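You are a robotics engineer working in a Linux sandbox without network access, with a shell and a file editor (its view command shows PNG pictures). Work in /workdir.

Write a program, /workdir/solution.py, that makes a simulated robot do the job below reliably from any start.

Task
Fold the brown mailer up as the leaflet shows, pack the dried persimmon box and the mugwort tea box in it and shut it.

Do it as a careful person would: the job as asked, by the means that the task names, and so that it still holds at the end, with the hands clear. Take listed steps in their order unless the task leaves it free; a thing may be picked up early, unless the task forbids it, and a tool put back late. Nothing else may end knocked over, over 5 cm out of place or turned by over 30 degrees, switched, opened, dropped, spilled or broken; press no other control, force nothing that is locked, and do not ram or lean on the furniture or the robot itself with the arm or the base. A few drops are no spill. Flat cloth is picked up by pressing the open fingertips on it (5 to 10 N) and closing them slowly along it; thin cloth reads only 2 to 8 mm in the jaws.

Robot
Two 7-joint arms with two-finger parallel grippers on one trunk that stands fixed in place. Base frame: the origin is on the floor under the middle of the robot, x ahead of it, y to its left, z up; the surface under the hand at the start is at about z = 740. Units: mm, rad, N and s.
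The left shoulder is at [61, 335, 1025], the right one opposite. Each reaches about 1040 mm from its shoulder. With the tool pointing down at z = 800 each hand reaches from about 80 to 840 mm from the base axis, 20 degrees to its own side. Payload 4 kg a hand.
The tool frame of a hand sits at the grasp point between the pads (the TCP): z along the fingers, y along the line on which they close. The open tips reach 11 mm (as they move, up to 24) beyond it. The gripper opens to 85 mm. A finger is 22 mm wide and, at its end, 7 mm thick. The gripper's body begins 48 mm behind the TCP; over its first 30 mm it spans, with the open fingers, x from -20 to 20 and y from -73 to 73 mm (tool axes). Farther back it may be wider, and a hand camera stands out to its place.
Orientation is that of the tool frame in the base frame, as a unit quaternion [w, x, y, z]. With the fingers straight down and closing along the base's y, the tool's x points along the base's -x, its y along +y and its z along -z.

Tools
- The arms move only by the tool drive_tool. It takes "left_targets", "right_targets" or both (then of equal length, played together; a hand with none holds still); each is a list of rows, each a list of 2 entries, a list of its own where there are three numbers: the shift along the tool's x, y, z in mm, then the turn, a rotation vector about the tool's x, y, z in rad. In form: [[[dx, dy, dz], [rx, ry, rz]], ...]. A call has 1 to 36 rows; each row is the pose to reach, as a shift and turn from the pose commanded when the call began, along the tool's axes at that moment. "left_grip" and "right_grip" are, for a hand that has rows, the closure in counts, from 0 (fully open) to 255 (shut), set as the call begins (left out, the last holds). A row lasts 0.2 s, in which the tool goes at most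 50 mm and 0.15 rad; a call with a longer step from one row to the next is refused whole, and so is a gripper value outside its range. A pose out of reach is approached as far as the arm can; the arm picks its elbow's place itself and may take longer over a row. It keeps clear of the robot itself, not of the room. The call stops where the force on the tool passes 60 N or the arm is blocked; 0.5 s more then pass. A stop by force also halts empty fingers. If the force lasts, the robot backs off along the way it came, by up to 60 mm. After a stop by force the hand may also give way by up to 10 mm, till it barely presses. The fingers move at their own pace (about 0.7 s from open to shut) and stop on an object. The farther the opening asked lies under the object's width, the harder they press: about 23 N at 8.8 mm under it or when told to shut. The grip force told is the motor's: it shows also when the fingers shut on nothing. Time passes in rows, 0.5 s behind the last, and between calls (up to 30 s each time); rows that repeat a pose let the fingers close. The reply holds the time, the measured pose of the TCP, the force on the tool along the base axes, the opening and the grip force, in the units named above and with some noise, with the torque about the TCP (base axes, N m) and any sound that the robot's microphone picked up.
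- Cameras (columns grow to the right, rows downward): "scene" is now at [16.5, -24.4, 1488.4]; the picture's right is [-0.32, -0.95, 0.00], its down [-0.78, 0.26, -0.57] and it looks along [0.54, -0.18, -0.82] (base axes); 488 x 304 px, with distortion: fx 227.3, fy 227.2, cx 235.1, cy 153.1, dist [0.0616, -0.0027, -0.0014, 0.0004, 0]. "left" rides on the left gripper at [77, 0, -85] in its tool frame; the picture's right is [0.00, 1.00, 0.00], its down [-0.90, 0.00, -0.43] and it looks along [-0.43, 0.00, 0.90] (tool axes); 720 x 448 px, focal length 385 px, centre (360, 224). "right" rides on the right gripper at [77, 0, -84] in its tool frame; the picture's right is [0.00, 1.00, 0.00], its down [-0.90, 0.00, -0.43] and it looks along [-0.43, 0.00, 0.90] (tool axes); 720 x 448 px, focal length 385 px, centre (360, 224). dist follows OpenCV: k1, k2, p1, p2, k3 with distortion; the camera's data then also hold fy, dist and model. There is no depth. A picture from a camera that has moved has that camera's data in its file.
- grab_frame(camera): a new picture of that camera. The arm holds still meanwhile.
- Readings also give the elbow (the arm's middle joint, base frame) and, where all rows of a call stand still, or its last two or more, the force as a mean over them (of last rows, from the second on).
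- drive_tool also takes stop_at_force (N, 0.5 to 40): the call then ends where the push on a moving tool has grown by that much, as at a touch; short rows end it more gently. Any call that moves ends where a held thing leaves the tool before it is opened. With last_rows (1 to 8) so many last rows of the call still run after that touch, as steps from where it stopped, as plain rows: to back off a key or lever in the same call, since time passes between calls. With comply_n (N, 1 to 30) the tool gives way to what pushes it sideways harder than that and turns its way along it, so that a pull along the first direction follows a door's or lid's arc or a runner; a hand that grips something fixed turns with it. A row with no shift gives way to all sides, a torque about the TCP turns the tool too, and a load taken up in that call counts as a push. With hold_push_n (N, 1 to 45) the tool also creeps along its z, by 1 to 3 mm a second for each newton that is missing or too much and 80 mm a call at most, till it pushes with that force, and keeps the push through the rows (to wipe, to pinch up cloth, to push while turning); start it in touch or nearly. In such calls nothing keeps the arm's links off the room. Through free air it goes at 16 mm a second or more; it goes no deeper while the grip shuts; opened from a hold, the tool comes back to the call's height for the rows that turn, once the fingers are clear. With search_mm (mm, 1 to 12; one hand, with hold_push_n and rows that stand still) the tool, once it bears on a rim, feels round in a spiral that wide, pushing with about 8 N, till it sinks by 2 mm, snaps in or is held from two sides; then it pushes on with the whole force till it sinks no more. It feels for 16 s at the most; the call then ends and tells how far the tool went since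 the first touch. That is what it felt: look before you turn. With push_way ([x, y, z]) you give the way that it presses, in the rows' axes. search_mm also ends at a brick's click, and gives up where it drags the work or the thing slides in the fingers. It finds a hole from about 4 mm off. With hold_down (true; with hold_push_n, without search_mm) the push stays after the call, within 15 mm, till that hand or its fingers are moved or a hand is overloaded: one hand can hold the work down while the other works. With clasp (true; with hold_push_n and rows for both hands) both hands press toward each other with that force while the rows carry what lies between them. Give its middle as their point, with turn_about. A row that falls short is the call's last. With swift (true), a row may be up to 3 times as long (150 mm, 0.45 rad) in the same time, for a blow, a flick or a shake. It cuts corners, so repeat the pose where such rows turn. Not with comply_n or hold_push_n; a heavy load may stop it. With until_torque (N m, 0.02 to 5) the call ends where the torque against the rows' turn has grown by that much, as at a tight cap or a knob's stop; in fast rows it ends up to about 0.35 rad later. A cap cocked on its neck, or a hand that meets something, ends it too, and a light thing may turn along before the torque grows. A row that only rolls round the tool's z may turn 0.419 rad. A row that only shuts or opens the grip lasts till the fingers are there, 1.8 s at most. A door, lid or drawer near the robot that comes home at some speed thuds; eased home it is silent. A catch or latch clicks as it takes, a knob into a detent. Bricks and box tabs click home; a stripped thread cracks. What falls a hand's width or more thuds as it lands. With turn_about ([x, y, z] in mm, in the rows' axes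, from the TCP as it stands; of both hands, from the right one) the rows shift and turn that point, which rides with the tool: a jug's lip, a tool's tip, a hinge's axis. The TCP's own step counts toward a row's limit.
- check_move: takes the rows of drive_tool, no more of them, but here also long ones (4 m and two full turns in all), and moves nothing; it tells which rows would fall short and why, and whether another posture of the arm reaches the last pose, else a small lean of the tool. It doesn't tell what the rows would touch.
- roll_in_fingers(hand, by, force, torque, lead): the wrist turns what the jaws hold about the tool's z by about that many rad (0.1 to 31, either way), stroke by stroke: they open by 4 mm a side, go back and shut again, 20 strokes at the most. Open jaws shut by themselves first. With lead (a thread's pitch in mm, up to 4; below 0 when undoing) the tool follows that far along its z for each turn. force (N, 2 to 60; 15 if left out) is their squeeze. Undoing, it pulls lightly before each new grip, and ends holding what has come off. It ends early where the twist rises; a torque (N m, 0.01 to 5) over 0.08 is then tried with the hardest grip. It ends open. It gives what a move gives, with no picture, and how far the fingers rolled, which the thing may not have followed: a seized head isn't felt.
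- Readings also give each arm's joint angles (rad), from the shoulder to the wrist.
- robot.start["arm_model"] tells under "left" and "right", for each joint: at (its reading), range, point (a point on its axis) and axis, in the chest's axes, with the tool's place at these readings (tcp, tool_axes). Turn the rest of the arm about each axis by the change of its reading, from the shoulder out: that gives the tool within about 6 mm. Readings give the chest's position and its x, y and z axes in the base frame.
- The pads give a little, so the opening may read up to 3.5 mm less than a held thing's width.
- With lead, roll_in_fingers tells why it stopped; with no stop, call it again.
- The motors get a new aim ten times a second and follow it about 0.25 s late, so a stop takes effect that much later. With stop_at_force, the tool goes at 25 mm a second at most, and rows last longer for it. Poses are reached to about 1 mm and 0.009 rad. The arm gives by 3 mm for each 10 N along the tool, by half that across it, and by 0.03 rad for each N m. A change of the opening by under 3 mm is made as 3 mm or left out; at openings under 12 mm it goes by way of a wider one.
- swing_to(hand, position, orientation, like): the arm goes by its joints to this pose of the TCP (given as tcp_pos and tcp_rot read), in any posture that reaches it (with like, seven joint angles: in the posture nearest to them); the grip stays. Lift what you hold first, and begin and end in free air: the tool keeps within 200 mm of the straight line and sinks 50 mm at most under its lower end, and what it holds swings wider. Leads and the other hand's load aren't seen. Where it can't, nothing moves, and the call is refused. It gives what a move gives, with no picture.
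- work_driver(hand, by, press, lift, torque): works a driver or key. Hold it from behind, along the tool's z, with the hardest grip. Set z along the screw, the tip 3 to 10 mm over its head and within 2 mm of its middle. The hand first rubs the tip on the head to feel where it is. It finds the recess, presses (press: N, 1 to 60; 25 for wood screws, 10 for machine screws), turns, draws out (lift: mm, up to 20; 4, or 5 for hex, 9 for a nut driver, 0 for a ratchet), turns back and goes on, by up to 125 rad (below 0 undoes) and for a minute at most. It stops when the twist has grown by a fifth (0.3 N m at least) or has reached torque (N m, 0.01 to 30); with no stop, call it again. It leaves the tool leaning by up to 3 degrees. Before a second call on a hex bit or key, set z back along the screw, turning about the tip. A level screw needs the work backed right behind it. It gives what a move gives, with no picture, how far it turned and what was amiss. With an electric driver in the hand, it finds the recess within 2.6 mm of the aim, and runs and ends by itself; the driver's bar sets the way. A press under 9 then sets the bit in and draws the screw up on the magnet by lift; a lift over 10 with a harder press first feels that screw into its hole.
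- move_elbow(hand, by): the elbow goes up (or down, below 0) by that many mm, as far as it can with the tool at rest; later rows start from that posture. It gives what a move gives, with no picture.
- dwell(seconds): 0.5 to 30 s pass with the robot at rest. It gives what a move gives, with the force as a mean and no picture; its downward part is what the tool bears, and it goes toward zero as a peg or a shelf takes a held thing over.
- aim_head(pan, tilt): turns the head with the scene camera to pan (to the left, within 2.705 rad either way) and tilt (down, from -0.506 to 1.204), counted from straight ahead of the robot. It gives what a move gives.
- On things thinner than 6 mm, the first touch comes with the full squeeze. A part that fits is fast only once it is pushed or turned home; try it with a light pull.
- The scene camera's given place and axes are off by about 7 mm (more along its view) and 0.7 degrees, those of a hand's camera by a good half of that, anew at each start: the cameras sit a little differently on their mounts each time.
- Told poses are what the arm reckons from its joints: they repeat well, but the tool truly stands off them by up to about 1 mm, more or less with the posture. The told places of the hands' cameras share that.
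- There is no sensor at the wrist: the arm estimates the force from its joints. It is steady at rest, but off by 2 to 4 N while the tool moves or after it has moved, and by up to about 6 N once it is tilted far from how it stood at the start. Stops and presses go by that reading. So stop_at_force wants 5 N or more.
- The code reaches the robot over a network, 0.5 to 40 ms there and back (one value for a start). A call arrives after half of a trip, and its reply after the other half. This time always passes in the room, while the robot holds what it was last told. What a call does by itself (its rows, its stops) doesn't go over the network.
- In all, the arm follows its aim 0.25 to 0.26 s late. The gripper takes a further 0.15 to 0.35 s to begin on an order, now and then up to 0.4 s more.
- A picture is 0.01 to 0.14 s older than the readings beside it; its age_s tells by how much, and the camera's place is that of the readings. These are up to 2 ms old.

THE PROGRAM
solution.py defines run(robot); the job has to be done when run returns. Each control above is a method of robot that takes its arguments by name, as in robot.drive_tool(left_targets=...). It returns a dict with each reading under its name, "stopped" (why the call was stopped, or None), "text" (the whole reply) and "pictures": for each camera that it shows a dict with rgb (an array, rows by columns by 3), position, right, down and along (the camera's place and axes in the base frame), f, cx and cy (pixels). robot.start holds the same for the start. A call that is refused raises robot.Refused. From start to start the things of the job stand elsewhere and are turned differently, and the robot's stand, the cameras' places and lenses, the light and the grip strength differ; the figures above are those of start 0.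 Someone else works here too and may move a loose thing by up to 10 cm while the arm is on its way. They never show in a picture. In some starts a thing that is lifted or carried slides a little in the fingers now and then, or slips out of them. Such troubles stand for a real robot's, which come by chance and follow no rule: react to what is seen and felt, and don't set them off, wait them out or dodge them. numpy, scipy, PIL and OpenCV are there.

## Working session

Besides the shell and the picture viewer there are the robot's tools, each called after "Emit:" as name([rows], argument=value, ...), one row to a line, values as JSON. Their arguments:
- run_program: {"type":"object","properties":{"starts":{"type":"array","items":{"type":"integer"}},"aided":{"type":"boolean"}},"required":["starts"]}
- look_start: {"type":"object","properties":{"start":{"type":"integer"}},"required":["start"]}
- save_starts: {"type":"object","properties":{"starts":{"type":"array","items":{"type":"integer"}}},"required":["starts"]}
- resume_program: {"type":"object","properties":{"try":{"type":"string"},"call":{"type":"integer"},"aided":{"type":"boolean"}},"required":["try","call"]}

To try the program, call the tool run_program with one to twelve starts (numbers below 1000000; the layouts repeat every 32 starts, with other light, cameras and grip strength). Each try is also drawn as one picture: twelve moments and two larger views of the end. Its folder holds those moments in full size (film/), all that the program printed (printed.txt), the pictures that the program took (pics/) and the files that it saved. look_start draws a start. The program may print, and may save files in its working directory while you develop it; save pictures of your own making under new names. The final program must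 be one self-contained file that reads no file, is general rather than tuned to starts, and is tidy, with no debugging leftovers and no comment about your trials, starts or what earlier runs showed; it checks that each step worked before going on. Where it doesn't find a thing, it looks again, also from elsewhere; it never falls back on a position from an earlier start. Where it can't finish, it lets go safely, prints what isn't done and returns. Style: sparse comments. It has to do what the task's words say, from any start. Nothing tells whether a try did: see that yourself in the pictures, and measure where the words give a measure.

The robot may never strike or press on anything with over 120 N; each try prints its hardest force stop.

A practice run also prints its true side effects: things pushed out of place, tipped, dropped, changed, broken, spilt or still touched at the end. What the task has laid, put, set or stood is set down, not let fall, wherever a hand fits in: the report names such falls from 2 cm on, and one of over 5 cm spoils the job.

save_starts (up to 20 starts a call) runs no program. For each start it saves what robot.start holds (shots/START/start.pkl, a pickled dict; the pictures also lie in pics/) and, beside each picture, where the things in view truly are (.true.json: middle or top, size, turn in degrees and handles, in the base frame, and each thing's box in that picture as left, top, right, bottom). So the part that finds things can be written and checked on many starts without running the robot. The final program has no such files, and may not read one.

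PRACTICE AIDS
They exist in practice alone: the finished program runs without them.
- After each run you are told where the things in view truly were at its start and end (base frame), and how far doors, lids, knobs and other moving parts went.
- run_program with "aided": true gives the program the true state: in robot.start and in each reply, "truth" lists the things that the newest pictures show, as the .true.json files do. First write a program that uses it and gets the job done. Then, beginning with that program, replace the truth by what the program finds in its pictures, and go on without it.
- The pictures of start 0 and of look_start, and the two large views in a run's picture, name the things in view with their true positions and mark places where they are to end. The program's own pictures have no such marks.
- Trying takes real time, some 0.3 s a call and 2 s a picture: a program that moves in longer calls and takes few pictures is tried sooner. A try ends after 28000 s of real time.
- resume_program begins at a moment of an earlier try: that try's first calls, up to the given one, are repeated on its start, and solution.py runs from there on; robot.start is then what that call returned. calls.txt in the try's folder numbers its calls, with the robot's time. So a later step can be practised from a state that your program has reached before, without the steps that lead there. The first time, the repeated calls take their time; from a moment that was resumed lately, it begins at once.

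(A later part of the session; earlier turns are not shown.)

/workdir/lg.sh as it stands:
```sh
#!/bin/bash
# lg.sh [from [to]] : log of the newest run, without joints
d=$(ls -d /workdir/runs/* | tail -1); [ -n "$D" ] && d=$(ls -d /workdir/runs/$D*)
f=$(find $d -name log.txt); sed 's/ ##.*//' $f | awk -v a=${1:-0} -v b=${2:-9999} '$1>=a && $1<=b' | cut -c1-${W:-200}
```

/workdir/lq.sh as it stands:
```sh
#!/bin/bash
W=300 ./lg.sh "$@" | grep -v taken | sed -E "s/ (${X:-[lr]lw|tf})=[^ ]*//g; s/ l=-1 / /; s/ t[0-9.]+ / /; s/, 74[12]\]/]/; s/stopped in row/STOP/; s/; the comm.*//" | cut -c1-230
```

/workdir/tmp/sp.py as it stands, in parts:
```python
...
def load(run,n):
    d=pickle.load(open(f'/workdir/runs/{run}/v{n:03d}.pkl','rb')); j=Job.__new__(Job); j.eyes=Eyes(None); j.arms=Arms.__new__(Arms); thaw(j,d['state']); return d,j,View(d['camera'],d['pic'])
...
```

```bash
cd /workdir; for d in $(ls runs | tail -2); do D=$d X='[lr]lw|tf|l|[lr][bf]e' ./lq.sh | tail -n +13 | sed 's/ R\[.*o0\/[0-9]*//'; done
```

```text
146 roll_side:1252 L[-0.2 94.9 9.9] F[-2 -2 1] o20/16 bw=83.2 fw=83.2 liw=88.9 low=89.0 lwt=79.8 M[515, 0] 3 0 
147 roll_side:1255 L[-0.4 94.9 9.9] F[-1 -1 3] o13/15 bw=82.8 fw=82.8 liw=105.8 low=89.6 lwt=69.9 M[515, -3] 3 0 
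148 roll_side:1255 L[-0.3 94.8 9.8] F[0 -2 0] o9/17 bw=82.8 fw=82.8 liw=109.8 low=89.9 lwt=70.3 M[515, -5] 3 0 
149 roll_side:1256 L[0.9 94.5 5.3] F[-4 4 26] o9/17 bw=83.2 fw=83.2 liw=102.8 low=90.0 lwt=77.5 M[516, -5] 3 0 
150 roll_side:1257 L[1.0 94.6 4.4] F[-4 3 24] o9/16 bw=86.9 fw=86.9 liw=98.7 low=90.0 lwt=81.7 M[516, -6] 3 0 heard: click, click
151 roll_side:1258 L[1.1 94.5 4.3] F[-3 3 24] o9/17 bw=87.0 fw=86.9 liw=98.6 low=90.0 lwt=81.8 M[516, -6] 3 0 
152 roll_side:1259 L[1.2 94.3 4.2] F[-3 3 24] o9/17 bw=87.0 fw=87.0 liw=98.6 low=90.0 lwt=81.8 M[516, -6] 3 0 
153 roll_side:1260 L[-0.6 94.4 8.6] F[1 -2 0] o9/17 bw=87.0 fw=87.0 liw=98.6 low=89.7 lwt=81.8 M[514, -6, 745] 3 1 
154 roll_side:1261 L[-0.6 94.4 9.5] F[2 -2 1] o30/0 bw=87.2 fw=87.2 liw=97.4 low=89.6 lwt=81.9 M[514, -5] 3 0 
155 roll_side:1262 L[-0.7 95.3 91.1] F[0 -1 0] o30/0 bw=87.2 fw=87.2 liw=97.4 low=89.6 lwt=81.9 M[514, -5] 3 0 
156 hold_wall_to:767 L[-0.1 90.8 114.7] F[-1 0 2] o0/16 bw=87.2 fw=87.2 liw=97.4 low=89.6 lwt=81.9 M[514, -5] 3 0 
157 hold_wall_to:768 L[0.5 90.9 75.0] F[1 -2 1] o0/17 bw=87.2 fw=87.2 liw=97.4 low=89.6 lwt=81.9 M[514, -5] 3 0 
158 hold_wall_to:769 L[0.5 89.1 63.8] F[-4 1 25] o0/17 bw=87.6 fw=87.6 liw=86.3 low=90.4 lwt=94.1 M[514, -5] 3 0 
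134 roll_side:1252 L[0.1 95.4 10.6] F[-1 -1 3] o9/37 bw=82.9 fw=82.8 liw=109.8 low=89.9 lwt=70.2 M[516, -14] 3 0 
135 roll_side:1256 L[1.1 94.5 10.3] F[-9 5 36] o9/36 bw=82.9 fw=82.9 liw=108.2 low=90.0 lwt=71.9 M[517, -15] 3 0 
136 roll_side:1257 L[1.3 94.4 9.8] F[-8 5 34] o9/37 bw=83.1 fw=83.1 liw=104.6 low=90.0 lwt=75.7 M[517, -15] 3 0 
137 roll_side:1258 L[1.3 94.3 9.2] F[-8 4 33] o9/37 bw=83.4 fw=83.4 liw=101.1 low=90.0 lwt=79.3 M[517, -15] 3 0 
138 roll_side:1259 L[1.5 94.1 8.9] F[-8 4 31] o9/36 bw=86.2 fw=86.2 liw=99.3 low=90.0 lwt=81.1 M[517, -15] 3 0 heard: click, click
139 roll_side:1260 L[0.5 95.3 9.4] F[0 0 3] o9/37 bw=86.3 fw=86.3 liw=99.3 low=89.8 lwt=81.1 M[516, -14] 3 0 
140 roll_side:1261 L[0.5 95.2 10.0] F[0 0 2] o30/0 bw=87.1 fw=87.1 liw=98.1 low=89.6 lwt=81.2 M[516, -14] 3 0 
141 roll_side:1262 L[0.7 95.2 90.7] F[0 -1 0] o30/0 bw=87.1 fw=87.1 liw=98.1 low=89.6 lwt=81.2 M[516, -14] 3 0 
142 hold_wall_to:767 L[0.5 90.9 115.4] F[0 -1 0] o0/29 bw=87.1 fw=87.1 liw=98.1 low=89.6 lwt=81.2 M[516, -14] 3 0 
143 hold_wall_to:768 L[-0.2 91.2 74.3] F[0 0 2] o0/29 bw=87.1 fw=87.1 liw=98.1 low=89.6 lwt=81.2 M[516, -14] 3 0 
144 hold_wall_to:769 L[0.1 89.8 64.4] F[-6 3 28] o0/29 bw=87.6 fw=87.6 liw=86.3 low=90.4 lwt=94.1 M[516, -14] 3 0 
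```

```bash
cd /workdir; D=056_start39 X='[lr]lw|tf|l|[lr][bf]e' ./lq.sh 152 215 | cut -c1-190
```

```text
152 hold_wall_to:769 L[1.1 87.5 61.6] F[2 -2 19] o0/17 bw=83 fw=83 liw=105 low=90 lwt=71 M[514, 1] 3 0 
153 look:653 R[-30.8 -205.3 195.6] F[-2 -1 1] o0/15 bw=83 fw=83 liw=105 low=90 lwt=71 M[514, 1] 3 0 
154 >> track True err[0.8, -0.9, -0.6] 
155 peel:816 R[0.1 -245.1 8.8] F[-1 1 0] o0/16 bw=83 fw=83 liw=105 low=90 lwt=71 M[514, 1] 3 0 
156 peel:817 R[0.0 -234.1 0.1] F[-1 -7 3] o0/15 bw=83 fw=83 liw=105 low=90 lwt=71 M[514, 1] 3 0 
157 peel:818 R[-0.8 -206.6 51.8] F[-4 -9 7] o0/16 bw=83 fw=83 liw=105 low=90 lwt=71 riw=40 rwt=16 M[514, 1] 2 0 
158 peel:819 R[-0.5 -209.2 64.0] F[-3 0 -1] o0/16 bw=83 fw=83 liw=105 low=90 lwt=71 riw=15 rwt=2 M[514, 1] 2 0 
159 look:653 R[-30.0 -205.2 195.2] F[-1 0 2] o0/16 bw=83 fw=83 liw=105 low=90 lwt=71 M[514, 1] 2 0 
160 >> track True err[0.6, -2.5, -0.3] Rt=2 Ri=17
161 raise_side:918 R[-0.2 -244.9 59.4] F[0 0 1] o0/16 bw=83 fw=83 liw=105 low=90 lwt=71 riw=15 rwt=2 M[514, 2] 2 0 
162 raise_side:919 R[0.7 -230.6 7.6] F[-2 -5 4] o0/15 bw=83 fw=83 liw=105 low=90 lwt=71 riw=15 rwt=2 M[514, 2] 2 0 
163 raise_side:920 R[-0.6 -71.1 110.9] F[0 0 4] o0/16 liw=104 low=90 lwt=71 riw=30 row=85 rwt=12 M[514, 2] 2 0 
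164 raise_side:921 R[-0.7 -235.2 70.2] F[-1 1 2] o0/16 bw=83 fw=83 liw=104 low=90 lwt=71 riw=17 row=39 rwt=5 M[514, 2] 2 0 
165 look:653 R[-29.7 -204.9 194.6] F[-1 1 2] o0/16 bw=83 fw=83 liw=104 low=90 lwt=71 riw=17 M[514, 2] 2 0 
166 >> track True err[0.6, -2.1, -0.4] Rt=2 Ri=18 Ro=40
166 >> STEP 10 crease the right wall
167 crease_side:933 R[-0.0 -179.5 28.7] F[1 -1 4] o0/16 bw=83 liw=104 low=90 lwt=71 riw=17 row=39 rwt=5 M[514, 2] 2 0 
168 crease_side:934 R[0.2 -100.4 78.5] F[0 0 3] o0/10 liw=104 low=90 lwt=71 riw=17 row=89 rwt=6 M[514, 2] 2 0 
169 crease_side:935 R[0.5 -84.6 70.3] F[-3 -3 5] o0/10 liw=103 low=90 lwt=72 riw=34 row=92 rwt=51 M[514, 2] 2 0 
170 crease_side:937 R[0.5 -82.9 66.1] F[-6 -5 22] o0/10 liw=102 low=90 lwt=72 riw=19 row=92 rwt=78 M[514, 2] 2 0 
171 crease_side:938 L[2.3 86.0 61.5] F[2 0 18] o0/16 R[0.6 -82.9 66.0] F[-6 -5 22] o0/10 liw=102 low=89 lwt=72 riw=19 row=92 rwt=79 M[514, 2] 3 0 
172 crease_side:939 R[0.1 -235.3 109.7] F[2 0 4] o0/16 bw=83 fw=83 liw=101 low=89 lwt=73 riw=17 rwt=44 M[514, 2] 3 0 
173 look:653 R[-29.3 -205.1 195.5] F[-1 0 2] o0/15 bw=83 fw=83 liw=100 low=89 lwt=73 riw=17 M[514, 2] 3 0 
174 >> track True err[2.7, -1.1, -0.6] Rt=48 Ri=17 Ro=52
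174 >> STEP 11 lock the right wall
175 roll_side:951 R[-8.2 -191.4 85.0] F[0 1 0] o66/0 bw=83 fw=83 liw=98 low=89 lwt=74 riw=17 row=52 rwt=44 M[514, 2] 3 0 
176 roll_side:953 R[-0.1 -111.1 73.1] F[-1 0 1] o66/0 liw=97 low=89 lwt=75 riw=21 row=82 rwt=59 M[514, 2] 3 0 
177 roll_side:955 R[0.1 -83.2 52.5] F[0 0 2] o66/0 liw=96 low=89 lwt=75 riw=37 row=90 rwt=73 M[514, 2] 3 0 
178 roll_side:957 R[0.2 -77.5 39.4] F[-1 1 3] o48/1 liw=96 low=89 lwt=76 riw=49 row=90 rwt=78 M[514, 2] 3 0 
179 roll_side:957 R[0.3 -80.8 24.8] F[-2 2 3] o42/1 bw=84 liw=96 low=89 lwt=76 riw=62 row=90 rwt=81 M[514, 2] 3 0 
180 roll_side:957 R[0.2 -83.5 13.8] F[-1 2 2] o37/0 bw=84 liw=95 low=89 lwt=76 riw=70 row=90 rwt=84 M[514, 2] 2 0 
181 roll_side:957 R[-0.2 -86.0 10.0] F[-1 0 1] o31/0 bw=84 liw=95 low=89 lwt=76 riw=75 row=90 rwt=86 M[514, 2] 2 0 
182 release:724 L[-1.9 87.2 73.9] F[4 -1 -3] o0/16 bw=84 liw=60 low=52 lwt=54 riw=74 row=90 rwt=85 M[515, 0] 3 0 
183 release:725 L[-2.4 87.5 114.6] F[2 1 -3] o0/16 bw=84 fw=84 liw=60 lwt=54 riw=74 row=90 rwt=85 M[515, 0] 3 0 
184 release:726 L[-30.2 205.3 194.6] F[2 -3 -2] o0/16 bw=84 fw=84 lwt=54 riw=74 row=90 rwt=85 M[515, 0] 2 0 
185 roll_side:959 R[0.8 -95.3 10.3] F[0 0 0] o9/20 bw=83 fw=83 liw=60 lwt=54 riw=111 row=90 rwt=69 M[516, 1] 2 0 
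186 roll_side:962 R[0.7 -95.2 11.5] F[0 0 2] o31/0 bw=83 fw=83 riw=92 row=89 rwt=68 M[516, -8] 2 0 
187 roll_side:963 R[0.2 -94.9 90.6] F[-1 0 0] o31/1 bw=82 fw=82 riw=89 row=88 rwt=65 M[517, -22, 780] 2 23 
188 hold_wall_to:767 R[-0.2 -91.2 114.2] F[-1 -1 0] o14/20 bw=82 fw=82 liw=60 lwt=54 riw=101 row=89 rwt=72 M[516, -1, 820] 2 8 
189 hold_wall_to:768 R[-0.0 -90.8 73.2] F[-3 -1 0] o14/20 bw=82 fw=82 liw=60 lwt=54 riw=102 row=89 rwt=72 M[516, 0, 780] 2 8 
190 hold_wall_to:769 R[-0.1 -91.4 49.6] F[-2 1 1] o14/20 bw=82 fw=82 liw=60 lwt=54 riw=102 row=89 rwt=72 M[515, -1, 757] 2 7 
191 roll_side:966 R[-0.5 -90.7 42.7] F[-1 0 1] o13/19 bw=83 fw=82 liw=60 lwt=54 riw=104 row=90 rwt=71 M[515, 1, 752] 2 6 
192 roll_side:967 R[-0.3 -90.9 49.2] F[-1 0 -1] o13/17 bw=83 fw=82 liw=60 lwt=54 riw=104 row=90 rwt=71 M[516, 1, 758] 2 6 
193 look:653 L[-29.9 205.4 194.6] F[3 -2 -2] o0/16 bw=83 fw=82 liw=60 lwt=54 riw=104 row=90 rwt=71 M[516, 1, 758] 2 6 
194 >> track False err[1.0, 24.6, 0.2] ba=88 fr=89 Rt=54 Ri=22 Ro=54
194 >> NOT DONE
195 clear:621 L[-39.9 197.0 229.8] F[2 -3 -4] o0/16 bw=83 fw=83 riw=106 row=90 rwt=70 M[516, 2, 759] 2 6 
196 withdraw:628 L[-39.9 270.0 229.6] F[2 -4 -2] o0/16 bw=83 fw=83 riw=106 row=90 rwt=70 M[516, 2, 759] 2 5 
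197 withdraw:629 L[75.0 327.2 229.8] F[2 -2 -2] o0/17 bw=83 fw=83 riw=107 row=90 rwt=70 M[516, 2, 760] 2 5 
198 release:724 R[-1.0 -115.0 73.5] F[-1 0 0] o12/16 bw=83 fw=83 riw=107 row=90 rwt=70 M[515, 3, 785] 2 4 
199 release:725 R[-0.9 -116.4 114.4] F[-2 -1 0] o12/15 bw=83 fw=83 riw=107 row=90 rwt=70 M[515, 2, 826] 2 4 
200 release:726 R[-29.7 -204.8 195.0] F[-1 0 2] o11/13 bw=83 fw=83 riw=108 row=90 rwt=70 M[504, -254, 873] 183 31 
201 clear:621 R[-40.2 -221.1 229.3] F[-1 0 1] o11/14 bw=83 fw=83 riw=108 row=90 rwt=70 M[494, -270, 907] 183 31 
202 withdraw:628 R[-40.2 -269.6 229.7] F[0 1 0] o11/13 bw=83 fw=83 riw=109 row=90 rwt=70 M[496, -319, 908] 183 31 
203 withdraw:629 R[52.4 -331.9 229.6] F[-1 0 0] o10/12 bw=83 fw=83 riw=109 row=90 rwt=70 M[487, -306, 944] 90 2 
204 look:653 L[-30.4 205.1 194.5] F[4 -2 -3] o0/17 bw=83 fw=83 riw=109 row=90 rwt=69 M[486, -306, 944] 90 2 
205 >> track None err[331.4, -32.8, -88.5] ba=88 fr=89 Rt=54 Ri=22 Ro=54
207 scan:452 L[-30.3 205.2 194.5] F[4 -2 -3] o0/16 R[52.5 -331.8 229.0] F[-1 0 0] o9/18 bw=83 fw=83 liw=60 riw=110 row=90 rwt=70 M[485, -305, 947] 90 0 
209 scan:452 L[-30.3 205.2 194.5] F[4 -2 -3] o0/16 R[52.5 -331.8 229.0] F[-1 0 0] o9/18 bw=83 fw=83 liw=60 riw=110 row=90 rwt=70 M[485, -305, 947] 90 0 
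211 scan:452 L[-30.3 205.2 194.5] F[4 -2 -3] o0/16 R[52.5 -331.8 229.1] F[-1 0 0] o9/18 bw=83 fw=83 liw=60 riw=110 row=90 rwt=70 M[485, -305, 947] 90 0 
212 >> CHECK FAILED the mailer is nowhere to be seen
213 clear:621 L[-40.6 222.0 229.2] F[3 -1 -3] o0/16 bw=83 fw=83 liw=60 riw=110 row=90 rwt=70 M[485, -305, 947] 90 0 
214 withdraw:628 L[-40.5 270.5 229.6] F[2 -4 -2] o0/16 bw=83 fw=83 liw=60 riw=110 row=90 rwt=70 M[485, -305, 947] 90 0 
215 withdraw:629 L[75.5 327.6 230.1] F[2 -2 -2] o0/16 bw=83 fw=83 liw=60 riw=110 row=90 rwt=70 M[485, -305, 947] 90 0 
```

```bash
cd /workdir; D=056_start41 X='[lr]lw|tf|l|[lr][bf]e' ./lq.sh 154 200 | cut -c1-170; for s in 43 48; do D=056_start$s X='[lr]lw|[lr][bf]e|[lr](iw|ow|wt)' ./lq.sh 255 290 | grep -B6 -A3 'FAILED' | cut -c1-260; done
```

```text
154 look:653 R[-30.5 -204.7 195.4] F[0 -2 0] o0/16 bw=84 fw=84 liw=94 low=90 lwt=85 M[515, -5] 4 0 
155 >> track True err[1.0, -0.2, -0.2] ba=86 fr=86 Lt=93 Li=87 Lo=90
155 >> STEP 9 raise the right wall
156 peel:816 R[-0.8 -246.1 8.3] F[0 -1 0] o0/16 bw=85 fw=85 liw=89 low=90 lwt=92 M[515, -5] 4 0 
157 peel:817 R[-0.6 -235.1 -0.5] F[-1 -9 -2] o0/16 bw=85 fw=85 liw=87 low=90 lwt=94 M[515, -5] 4 0 
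158 peel:818 R[-0.7 -206.2 52.2] F[0 -8 6] o0/16 bw=86 fw=86 liw=86 low=90 lwt=94 riw=44 rwt=13 M[516, -5] 4 0 
159 peel:819 R[-0.8 -209.0 64.4] F[-2 -1 -2] o0/16 bw=86 fw=86 liw=86 low=90 lwt=94 riw=17 M[516, -5] 4 0 
160 look:653 R[-30.3 -205.5 195.5] F[0 0 0] o0/16 bw=86 fw=87 liw=86 low=90 lwt=94 M[516, -5] 4 0 
161 >> track True err[0.2, -1.1, -0.4] Rt=2 Ri=17
162 raise_side:918 R[-0.0 -245.5 59.9] F[2 0 1] o0/16 bw=87 fw=87 liw=86 low=90 lwt=94 riw=17 M[516, -5] 4 0 
163 raise_side:919 R[0.4 -231.8 7.9] F[1 -9 2] o0/16 bw=87 fw=87 liw=86 low=90 lwt=94 riw=18 M[516, -5] 4 0 
164 raise_side:920 R[-0.6 -70.4 111.1] F[2 -3 2] o0/16 bw=87 fw=87 liw=86 low=90 lwt=94 M[516, -5] 4 0 
165 raise_side:921 R[-0.4 -235.9 70.9] F[-1 -3 1] o0/16 bw=87 fw=87 liw=86 low=90 lwt=94 riw=18 M[516, -5] 4 0 
166 look:653 R[-29.9 -205.2 194.6] F[0 0 1] o0/17 bw=87 fw=88 liw=86 low=90 lwt=94 M[516, -5] 4 0 
167 >> track False err[0.6, -0.1, 0.0] Rt=1 Ri=17 Ro=0
167 >> NOT DONE
168 clear:621 R[-40.9 -223.0 229.6] F[-2 -2 -1] o0/16 bw=87 fw=88 liw=86 low=90 lwt=94 M[516, -5] 4 0 
169 withdraw:628 R[-41.2 -270.4 229.8] F[0 -2 2] o0/16 bw=87 fw=88 liw=86 low=90 lwt=94 M[516, -5] 4 0 
170 withdraw:629 R[43.1 -333.1 229.9] F[-1 0 -1] o0/16 bw=88 fw=88 liw=86 low=90 lwt=94 M[516, -5] 4 0 
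171 release:724 L[-0.4 91.4 74.0] F[1 -1 -1] o0/23 bw=88 fw=88 liw=86 low=90 lwt=93 M[515, -5] 4 0 
172 release:725 L[-1.1 90.9 114.9] F[0 -1 0] o0/23 bw=88 fw=88 liw=86 low=90 lwt=93 M[515, -5] 4 0 
173 release:726 L[-30.7 206.3 194.3] F[2 -2 1] o0/23 bw=88 fw=88 liw=86 low=90 lwt=93 riw=18 M[515, -5] 4 0 
174 clear:621 L[-41.0 221.4 229.9] F[0 -2 1] o0/23 fw=88 liw=86 low=90 lwt=93 riw=18 M[515, -5] 4 0 
175 withdraw:628 L[-41.3 270.5 229.9] F[1 -1 0] o0/23 liw=86 low=90 lwt=93 riw=18 M[515, -5] 4 0 
176 withdraw:629 L[83.3 324.9 229.0] F[2 -1 1] o0/23 liw=86 low=90 lwt=93 riw=18 M[515, -5] 4 0 
177 look:653 R[-29.7 -204.7 194.8] F[1 0 -2] o0/16 bw=88 fw=88 lwt=93 riw=18 M[515, -5] 4 0 
178 >> track False err[0.5, -0.3, -0.3] Rt=2 Ri=16
178 >> NOT DONE
178 >> STEP 9 raise the right wall
179 hold_wall_to:767 L[-0.1 90.3 114.3] F[0 1 0] o0/23 bw=88 fw=88 liw=86 low=90 lwt=93 riw=18 M[515, -5] 4 0 
180 hold_wall_to:768 L[-0.2 90.5 73.6] F[3 -2 2] o0/23 bw=88 fw=88 liw=86 low=90 lwt=93 M[515, -5] 4 0 
181 hold_wall_to:769 L[-0.0 89.6 63.4] F[-4 2 26] o0/23 bw=88 fw=88 liw=86 low=90 lwt=94 M[515, -5] 4 0 
182 look:653 R[-29.7 -204.9 195.3] F[2 -3 -1] o0/16 bw=88 fw=88 liw=86 low=90 lwt=94 M[515, -5] 4 0 
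183 >> track True err[0.6, -0.5, 0.1] 
184 peel:816 R[0.0 -245.1 8.2] F[-1 -1 0] o0/16 bw=88 fw=88 liw=86 low=90 lwt=94 riw=18 M[515, -5] 4 0 
185 peel:817 R[0.1 -239.1 -0.7] F[-1 -16 2] o0/16 bw=88 fw=88 liw=86 low=90 lwt=94 riw=18 M[516, -4] 4 0 
186 peel:818 R[0.2 -201.6 49.0] F[-2 -2 -1] o0/16 liw=86 low=90 lwt=94 riw=49 row=7 rwt=15 M[516, -4] 4 0 
187 peel:819 R[0.1 -208.9 64.0] F[2 1 -1] o0/16 bw=88 fw=88 liw=86 low=90 lwt=94 riw=20 rwt=1 M[516, -4] 4 0 
188 look:653 R[-30.0 -205.3 194.5] F[0 -2 0] o0/16 bw=88 fw=88 liw=86 low=90 lwt=94 M[516, -4] 4 0 
189 >> track True err[0.1, -0.2, -0.4] Rt=2 Ri=19
190 raise_side:918 R[0.8 -244.6 60.7] F[0 -1 2] o0/16 bw=88 fw=88 liw=86 low=90 lwt=94 riw=20 rwt=1 M[516, -4] 4 0 
191 raise_side:919 R[0.6 -232.1 8.2] F[-1 -8 3] o0/16 bw=88 fw=88 liw=86 low=90 lwt=94 riw=20 M[516, -4] 4 0 
192 raise_side:920 R[0.0 -71.4 110.5] F[1 -4 2] o0/16 liw=86 low=90 lwt=94 riw=37 row=84 rwt=10 M[516, -4] 4 0 
193 raise_side:921 R[0.5 -234.2 70.6] F[0 -2 0] o0/16 bw=88 fw=88 liw=86 low=90 lwt=94 riw=21 row=40 rwt=3 M[516, -4] 4 0 
194 look:653 R[-29.5 -205.8 194.8] F[0 -1 0] o0/16 bw=88 fw=88 liw=86 low=90 lwt=94 riw=21 M[516, -4] 4 0 
195 >> track True err[0.2, -0.7, -0.2] Rt=4 Ri=19 Ro=40
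195 >> STEP 10 crease the right wall
196 crease_side:933 R[0.3 -180.3 28.9] F[0 -4 2] o0/17 liw=86 low=90 lwt=94 riw=21 row=40 rwt=3 M[516, -4] 4 0 
197 crease_side:934 R[-0.1 -100.9 78.1] F[1 -3 1] o0/21 liw=86 low=90 lwt=94 riw=23 row=89 rwt=4 M[516, -4] 4 0 
198 crease_side:935 R[1.4 -84.7 70.5] F[-2 -4 4] o0/21 liw=86 low=90 lwt=94 riw=46 row=90 rwt=42 M[516, -4] 4 0 
199 crease_side:937 R[1.3 -81.6 62.5] F[-4 -2 16] o0/21 liw=86 low=90 lwt=94 riw=23 row=90 rwt=99 M[516, -4] 4 0 
200 crease_side:938 L[0.6 89.2 62.8] F[-2 2 23] o0/22 R[1.4 -81.6 62.5] F[-4 -2 16] o0/21 liw=86 low=90 lwt=94 riw=23 row=90 rwt=99 M[516, -4] 4 0 
264 shut_lid:1090 L[59.8 21.4 162.2] F[0 -1 2] o60/1 bw=90 fw=90 l=-7 tf=118 M[568, -15] 3 0 
265 shut_lid:1091 L[42.4 21.9 160.3] F[1 0 0] o32/3 bw=91 fw=90 tf=122 M[567, -15] 3 0 
266 shut_lid:1092 L[8.5 21.7 145.5] F[2 -2 5] o32/3 bw=91 fw=90 l=21 tf=118 M[567, -15] 3 0 
267 shut_lid:1094 R[-27.6 -94.2 52.7] F[2 -1 3] o32/0 bw=91 fw=90 l=21 tf=118 M[567, -15] 3 0 
268 shut_lid:1095 R[-65.6 -200.0 140.1] F[1 0 2] o32/0 bw=91 fw=90 l=21 tf=120 M[567, -15] 3 0 
269 shut_lid:1096 R[-23.6 -199.7 148.2] F[0 2 -1] o0/34 bw=91 fw=90 l=21 tf=120 M[567, -15] 3 0 right hand out of reach, approached as far as the arm can: row 29 (row 29: joint 6, 7 at its end (1 is at the shoulder); short by 3.0 
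269 >> FAILED a pose is out of reach
270 clear:621 L[7.8 21.9 182.2] F[0 -1 0] o31/0 bw=91 l=10 tf=80 M[555, -15] 3 0 
271 withdraw:628 L[7.8 280.2 182.5] F[1 0 0] o31/0 l=10 tf=80 M[555, -15] 3 0 
272 withdraw:629 L[77.7 326.2 230.3] F[0 -1 -1] o31/0 bw=91 fw=90 l=10 tf=80 M[555, -15] 3 0 
271 shut_lid:1091 L[41.8 22.4 161.0] F[0 0 2] o32/2 bw=90 fw=90 tf=119 M[571, -2] 4 0 
272 shut_lid:1092 L[19.8 21.8 153.2] F[1 0 2] o32/3 bw=91 fw=90 l=13 tf=117 M[571, -2] 4 0 STOP 4 (left hand): the held thing left the tool
273 shut_lid:1092 L[8.5 21.8 145.7] F[3 0 6] o32/3 R[-26.4 -96.1 52.3] F[0 0 1] o10/32 bw=91 fw=90 l=21 tf=117 M[571, -2] 4 0 
274 shut_lid:1094 R[-26.9 -96.0 52.5] F[0 0 2] o32/0 bw=91 fw=90 l=21 tf=117 M[571, -2] 4 0 
275 shut_lid:1095 R[-65.4 -199.5 140.4] F[-1 1 0] o32/0 bw=91 fw=90 l=22 tf=118 M[571, -2] 4 0 
276 shut_lid:1096 R[-23.8 -199.7 146.9] F[0 0 2] o0/26 bw=91 fw=90 l=22 tf=118 M[571, -2] 4 0 right hand out of reach, approached as far as the arm can: row 28 (row 28: joint 7 at its end (1 is at the shoulder); short by 1.0 mm an
276 >> FAILED a pose is out of reach
277 clear:621 L[7.6 22.3 181.3] F[1 -2 0] o31/0 bw=91 l=10 tf=80 M[558, -3] 4 0 STOP 3 (left hand): the held thing left the tool
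278 clear:621 L[7.4 21.9 181.9] F[0 -1 -1] o31/0 R[-23.8 -199.5 147.4] F[1 0 2] o0/26 bw=91 l=10 tf=80 M[558, -3] 4 0 
279 withdraw:628 L[7.3 280.1 181.9] F[-1 -2 2] o31/0 fw=90 l=10 tf=80 M[558, -3] 4 0 
```

```bash
cd /workdir; for s in 5 32 38 40 41 42 43 46 48; do echo == $s; grep -E 'shut_lid:(109[4-9]|110[01])' runs/056_start$s/log.txt | grep -v 'shut_lid:109[79]' | sed -E 's/^([0-9]+ [a-z_]+:[0-9]+).* M(\[[^]]*\]).*## \[[^]]*\]/\1 \2 /' | head -5; done; grep -h 'out of reach' runs/056_start43/log.txt | cut -c1-600; python3 - <<'P'
import pickle
s=pickle.load(open('shots/0/start.pkl','rb'))
print([j['range'] for j in s['arm_model']['right']['joints']] if 'joints' in s['arm_model']['right'] else s['arm_model']['right'])
P
cat tmp/jj.py; cat tmp/mock.py | head -70
```

```text
== 5
273 shut_lid:1094 [518, 0, 741] [0.817, 0.682, 0.047, 2.328, 2.351, 0.618, 0.103]
274 shut_lid:1095 [518, 0, 741] [-0.419, 0.923, -1.457, 1.836, 1.068, 1.372, 1.627]
275 shut_lid:1096 [518, 0, 741] [-0.421, 0.635, -0.62, 1.669, -0.108, 0.92, -1.534]
277 shut_lid:1098 [522, 1, 741] [-0.079, 0.719, -0.581, 1.705, -0.077, 0.674, -1.799]
279 shut_lid:1100 [522, 1, 741] [-0.068, 0.761, -0.565, 1.751, -0.075, 0.59, -1.778]
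== 32
273 shut_lid:1094 [517, -18, 741] [0.583, 0.696, -0.23, 2.361, 2.262, 0.77, 0.248]
274 shut_lid:1095 [517, -18, 741] [-0.07, 0.445, -0.564, 1.88, 0.447, 0.876, 2.203]
275 shut_lid:1096 [517, -18, 741] [0.127, 0.541, 0.291, 1.712, -0.66, 1.1, -1.023]
277 shut_lid:1098 [522, -17, 741] [0.386, 0.616, 0.199, 1.761, -0.761, 0.848, -1.21]
279 shut_lid:1100 [521, -17, 741] [0.367, 0.66, 0.166, 1.805, -0.81, 0.773, -1.14]
== 38
273 shut_lid:1094 [567, -52, 741] [1.323, 1.009, 1.129, 2.335, 0.712, -0.635, 1.653]
274 shut_lid:1095 [567, -52, 741] [0.197, 0.456, -0.056, 1.772, 0.169, 0.855, 2.573]
275 shut_lid:1096 [567, -52, 741] [0.312, 0.719, 0.747, 1.534, -0.885, 1.372, -0.852]
277 shut_lid:1098 [571, -51, 741] [0.586, 0.771, 0.702, 1.616, -1.016, 1.173, -0.997]
279 shut_lid:1100 [571, -52, 741] [0.574, 0.805, 0.67, 1.663, -1.058, 1.115, -0.937]
== 40
279 shut_lid:1094 [518, -3, 741] [0.642, 0.688, -0.173, 2.334, 2.264, 0.719, 0.253]
280 shut_lid:1095 [518, -3, 741] [-0.01, 0.456, -0.529, 1.852, 0.436, 0.885, 2.217]
281 shut_lid:1096 [518, -3, 741] [0.18, 0.559, 0.316, 1.684, -0.674, 1.115, -1.028]
283 shut_lid:1098 [521, -2, 741] [0.433, 0.634, 0.225, 1.726, -0.768, 0.874, -1.213]
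285 shut_lid:1100 [521, -2, 741] [0.417, 0.675, 0.194, 1.77, -0.815, 0.801, -1.147]
== 41
310 shut_lid:1094 [518, -5, 741] [0.379, 0.773, -0.55, 2.325, 2.136, 0.944, 0.454]
311 shut_lid:1095 [518, -5, 741] [-0.236, 0.56, -0.89, 1.85, 0.668, 0.988, 1.991]
312 shut_lid:1096 [518, -5, 741] [-0.023, 0.541, 0.024, 1.686, -0.524, 1.031, -1.162]
314 shut_lid:1098 [522, -4, 741] [0.258, 0.628, -0.033, 1.724, -0.592, 0.784, -1.361]
316 shut_lid:1100 [521, -3, 741] [0.227, 0.675, -0.084, 1.768, -0.604, 0.693, -1.323]
== 42
268 shut_lid:1094 [518, -6, 741] [0.693, 0.693, -0.176, 2.32, 2.133, 0.74, 0.26]
269 shut_lid:1095 [518, -6, 741] [-0.035, 0.452, -0.588, 1.881, 0.471, 0.899, 2.084]
270 shut_lid:1096 [518, -6, 741] [0.122, 0.503, 0.236, 1.772, -0.649, 1.025, -1.096]
272 shut_lid:1098 [522, -6, 741] [0.379, 0.606, 0.143, 1.778, -0.75, 0.791, -1.286]
274 shut_lid:1100 [522, -5, 741] [0.36, 0.651, 0.108, 1.822, -0.799, 0.712, -1.215]
== 43
267 shut_lid:1094 [567, -15, 741] [1.438, 1.091, 1.211, 2.271, 0.852, -0.621, 1.396]
268 shut_lid:1095 [567, -15, 741] [1.011, 0.682, 1.117, 1.772, 2.519, -1.016, 0.098]
269 shut_lid:1096 [567, -15, 741] [0.702, 1.262, 1.782, 1.597, 1.67, -2.047, -3.061]
289 shut_lid:1094 [555, -16, 741] [0.248, 0.805, -0.607, 2.26, 2.152, 0.93, 0.565]
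290 shut_lid:1095 [555, -16, 741] [-0.283, 0.646, -0.937, 1.752, 0.731, 1.058, 2.016]
== 46
282 shut_lid:1094 [569, -4, 741] [0.6, 0.705, -0.093, 2.204, 2.292, 0.595, 0.326]
283 shut_lid:1095 [569, -4, 741] [0.007, 0.546, -0.483, 1.691, 0.438, 0.949, 2.272]
284 shut_lid:1096 [569, -4, 741] [0.187, 0.658, 0.358, 1.496, -0.693, 1.204, -1.073]
286 shut_lid:1098 [573, -4, 741] [0.428, 0.726, 0.288, 1.538, -0.766, 0.986, -1.253]
288 shut_lid:1100 [572, -3, 741] [0.417, 0.759, 0.262, 1.587, -0.801, 0.915, -1.197]
== 48
274 shut_lid:1094 [571, -2, 741] [0.689, 0.703, 0.021, 2.204, 2.337, 0.543, 0.237]
275 shut_lid:1095 [571, -2, 741] [1.025, 0.714, 1.129, 1.731, 2.496, -1.049, 0.093]
276 shut_lid:1096 [571, -2, 741] [0.731, 1.196, 1.684, 1.571, 1.719, -1.943, -3.061]
297 shut_lid:1094 [558, -2, 741] [0.286, 0.798, -0.574, 2.224, 2.131, 0.892, 0.579]
298 shut_lid:1095 [558, -2, 741] [-0.234, 0.651, -0.908, 1.723, 0.717, 1.063, 2.012]
55 raise_elbow:190 t154.4 R[-43.4 -201.5 194.8] F[1 1 3] o0/34 bw=73 fw=77 lbe=-1 l=-6 rbe=-1 M[568, -9, 741] 1 0 right hand out of reach, approached as far as the arm can: row 1 ## [-0.175, 1.103, -0.829, 1.496, 0.494, 0.641, 2.368][-0.302, 0.347, -0.332, 1.916, -0.501, 0.672, 0.283]
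77 raise_elbow:190 t204.5 L[-29.3 204.4 195.5] F[1 0 1] o0/34 bw=63 fw=65 lbe=-1 l=-7 rbe=88 rfe=91 rlw=6 M[567, -8, 741] 1 0 left hand out of reach, approached as far as the arm can: row 1 ## [-0.267, 0.365, -0.351, 1.892, -0.473, 0.654, 0.225][0.415, 0.871, 0.134, 1.524, -0.539, 0.738, -1.489]
269 shut_lid:1096 t637.8 R[-23.6 -199.7 148.2] F[0 2 -1] o0/34 bw=91 fw=90 lbe=90 lfe=90 liw=88 llw=95 low=90 lwt=92 l=21 rlw=94 rwt=91 tf=120 M[567, -15, 741] 3 0 right hand out of reach, approached as far as the arm can: row 29 (row 29: joint 6, 7 at its end (1 is at the shoulder); short by 3.0 mm and 0.175 rad) ## [0.681, 0.829, 0.269, 1.052, -0.204, 1.285, -2.063][0.702, 1.262, 1.782, 1.597, 1.67, -2.047, -3.061]
269 >> FAILED a pose is out of reach
{'at': [-0.62169, 0.58695, -1.33849, 1.47585, 0.57002, 1.5221, 2.43805], 'range': [[-3.05433, 3.05433], [-2.19911, 2.19911], [-3.05433, 3.05433], [0.03491, 2.53073], [-3.05433, 3.05433], [-2.04204, 2.04204], [-3.05433, 3.05433]], 'point': [[60.0, -330.0, -128.4], [56.9, -334.4, 0.0], [147.9, -407.4, 175.2], [239.3, -471.1, 353.8], [394.7, -332.3, 347.2], [475.4, -263.8, 342.1], [475.3, -263.6, 174.6]], 'axis': [[0.0, 0.0, 1.0], [0.5825, 0.8129, 0.0], [-0.4502, 0.3226, -0.8326], [-0.5245, 0.6591, 0.539], [-0.762, -0.6458, 0.0481], [-0.6465, 0.7629, 0.0001], [-0.0005, -0.0005, 1.0]], 'slides': [False, False, False, False, False, False, False], 'tcp': [475.4, -263.5, 32.6], 'tool_axes': [[-1.0, 0.0005, -0.0005], [0.0005, 1.0, 0.0005], [0.0005, 0.0005, -1.0]]}
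import sys,re,json
for d in sys.argv[1:]:
    print(d); last=[None,None]; lastl=['','']
    for l in open(f'/workdir/runs/{d}/log.txt'):
        if '##' not in l: continue
        q=re.findall(r'\[[^\]]*\]',l.split('##')[1])
        if len(q)<2: continue
        for i in (0,1):
            v=json.loads(q[i]); p=last[i]
            if p and ((v[5]<0)!=(p[5]<0) or (abs(v[5])<0.3 and abs(v[5]-p[5])>0.1) or (abs(v[6])>2.85>=abs(p[6])) or (abs(v[4])>2.6>=abs(p[4]))): print('  ',lastl[i],'->',*l.split()[:2],'LR'[i],p,v)
            if v!=p and (p is None or max(abs(a-b) for a,b in zip(v,p))>0.03): lastl[i]=' '.join(l.split()[:2])
            last[i]=v
import sys,os,pickle,numpy as np,json
np.set_printoptions(precision=2,suppress=True,linewidth=150)
G={}; exec(open('/workdir/src/core0.py').read(),G); exec(open('/workdir/src/kin0.py').read(),G)
class Mock:
    class Refused(Exception): pass
    def __init__(s,n):
        s.start=pickle.load(open(f'/workdir/shots/{n}/start.pkl','rb')); s.start['truth']=json.load(open(f'/workdir/shots/{n}/pics/000_scene.true.json'))
        s.A={h:G['Arm'](G['ARM_MODEL'][h]) for h in('left','right')}
        s.q={h:np.array(s.start[h+'_joint angles']) for h in s.A}; s.n=0; s.t=0
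        s.c={h:(np.array(s.start[h+'_tcp_pos']),G['q2R'](s.start['%s_tcp_rot'%h])) for h in s.A}; s.o={h:85. for h in s.A}; s.hook=None
    def reply(s):
        d=dict(s.start,truth=s.start.get('truth')); d['text']=''; d['stopped']=None; d['time']=round(s.t,1); s.n+=1
        for h in s.A: d[h+'_tcp_pos']=s.c[h][0].tolist(); d[h+'_tcp_rot']=G['R2q'](s.c[h][1]); d[h+'_joint angles']=s.q[h].tolist(); d[h+'_opening']=s.o[h]
        return d
    def where(s):
        fr=sys._getframe(2)
        while fr.f_code.co_name in('move','go','grip','wait','call','press','let_go'): fr=fr.f_back
        return f'{fr.f_code.co_name}:{fr.f_lineno}'
    def drive_tool(s,**k):
        n=max(len(k.get(h+'_targets',[])) for h in s.A); s.t+=0.5+0.2*n; base=dict(s.c); worst={h:(9,0) for h in s.A}
        for h in s.A:
            if h+'_grip' in k: s.o[h]=85*(1-k[h+'_grip']/255)
        for i in range(n):
            for h in s.A:
                if h+'_targets' not in k: continue
                d,w=k[h+'_targets'][i]; p0,R0=base[h]; new=(p0+R0@d,R0@G['rv'](w))
                assert np.linalg.norm(new[0]-s.c[h][0])<50 and np.linalg.norm(G['lg'](new[1].T@s.c[h][1]))<0.15,s.where()
                s.c[h]=new; s.q[h],e=s.A[h].ik(*s.c[h],s.q[h],24,0.15); m=s.A[h].margin(s.q[h])
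                worst[h]=min(worst[h],(m.min() if e<1 else -1,int(m.argmin())+1))
            if s.hook: s.hook(s,s.where())
        for h in s.A:
            if worst[h][0]<0.12: print('!!!',s.n+1,s.where(),h,'margin %.2f joint %d'%worst[h],s.c[h][0],s.q[h])
        return s.reply()
    def swing_to(s,hand,position,orientation,like):
        s.c[hand]=(np.array(position),G['q2R'](orientation)); s.q[hand],e=s.A[hand].ik(*s.c[hand],like,80,0.15); (e>1 or s.A[hand].margin(s.q[hand]).min()<0.2) and print('swing',hand,s.q[hand],round(e,1)); s.t+=3; return s.reply()
    def grab_frame(s,camera): return dict(s.reply(),pictures=s.start['pictures'])
    def dwell(s,seconds): s.t+=seconds; return s.reply()
    def __getattr__(s,n): return lambda **k:s.reply()
def simulate(n,upto=99,shift=None,first=0):
    ns={'__name__':'sol'}; src=''.join(open(f'/workdir/src/{f}.py').read() for f in('a_core','b_model','c_sight','m_job'))+open('/workdir/dev/hooks.py').read(); exec(compile(src,'solution.py','exec'),ns)
    m=Mock(n); T=ns['things'](m.start); F=ns['Frame']; Eyes=ns['Eyes']; Arms=ns['Arms']; true=ns['true_frame'](m.start)
    Eyes.view=lambda e,c:None
    def scan(e): e.box=true
    def calibrate(e,v): e.edge=F(470 if T['mugwort tea box']['centre'][0]>700 else 420,0,0); e.mounts={(c,i):0 for c in('left','right') for i in range(9)}
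    def spot(e,v,it,level=0):
        if level: return e.box,True
        t=T[it.name]; d=shift if shift and e.folds else (0,0,0); return F(t['centre'][0]+d[0],t['centre'][1]+d[1]*np.sign(t['centre'][1]),t['yaw']+90+d[2]),True
    Eyes.scan,Eyes.calibrate,Eyes.spot=scan,calibrate,spot; Eyes.track=lambda e,v,x,s:e.folds.update(x) or True
    Eyes.gauge=lambda *a:90
    Arms.grips=lambda *a:True; Arms.lag=lambda *a:np.array([0,0,7.])
    j=ns['Job'](m)
    for i,(w,a,c) in enumerate(j.steps()):
        if i<upto and (i<2 or i>=first): j.attempt(a,c)
    return m
if __name__=='__main__':
    for n in sys.argv[2:]:
        print('start',n); m=simulate(int(n),int(sys.argv[1])); print('calls',m.n,'time',round(m.t))
```

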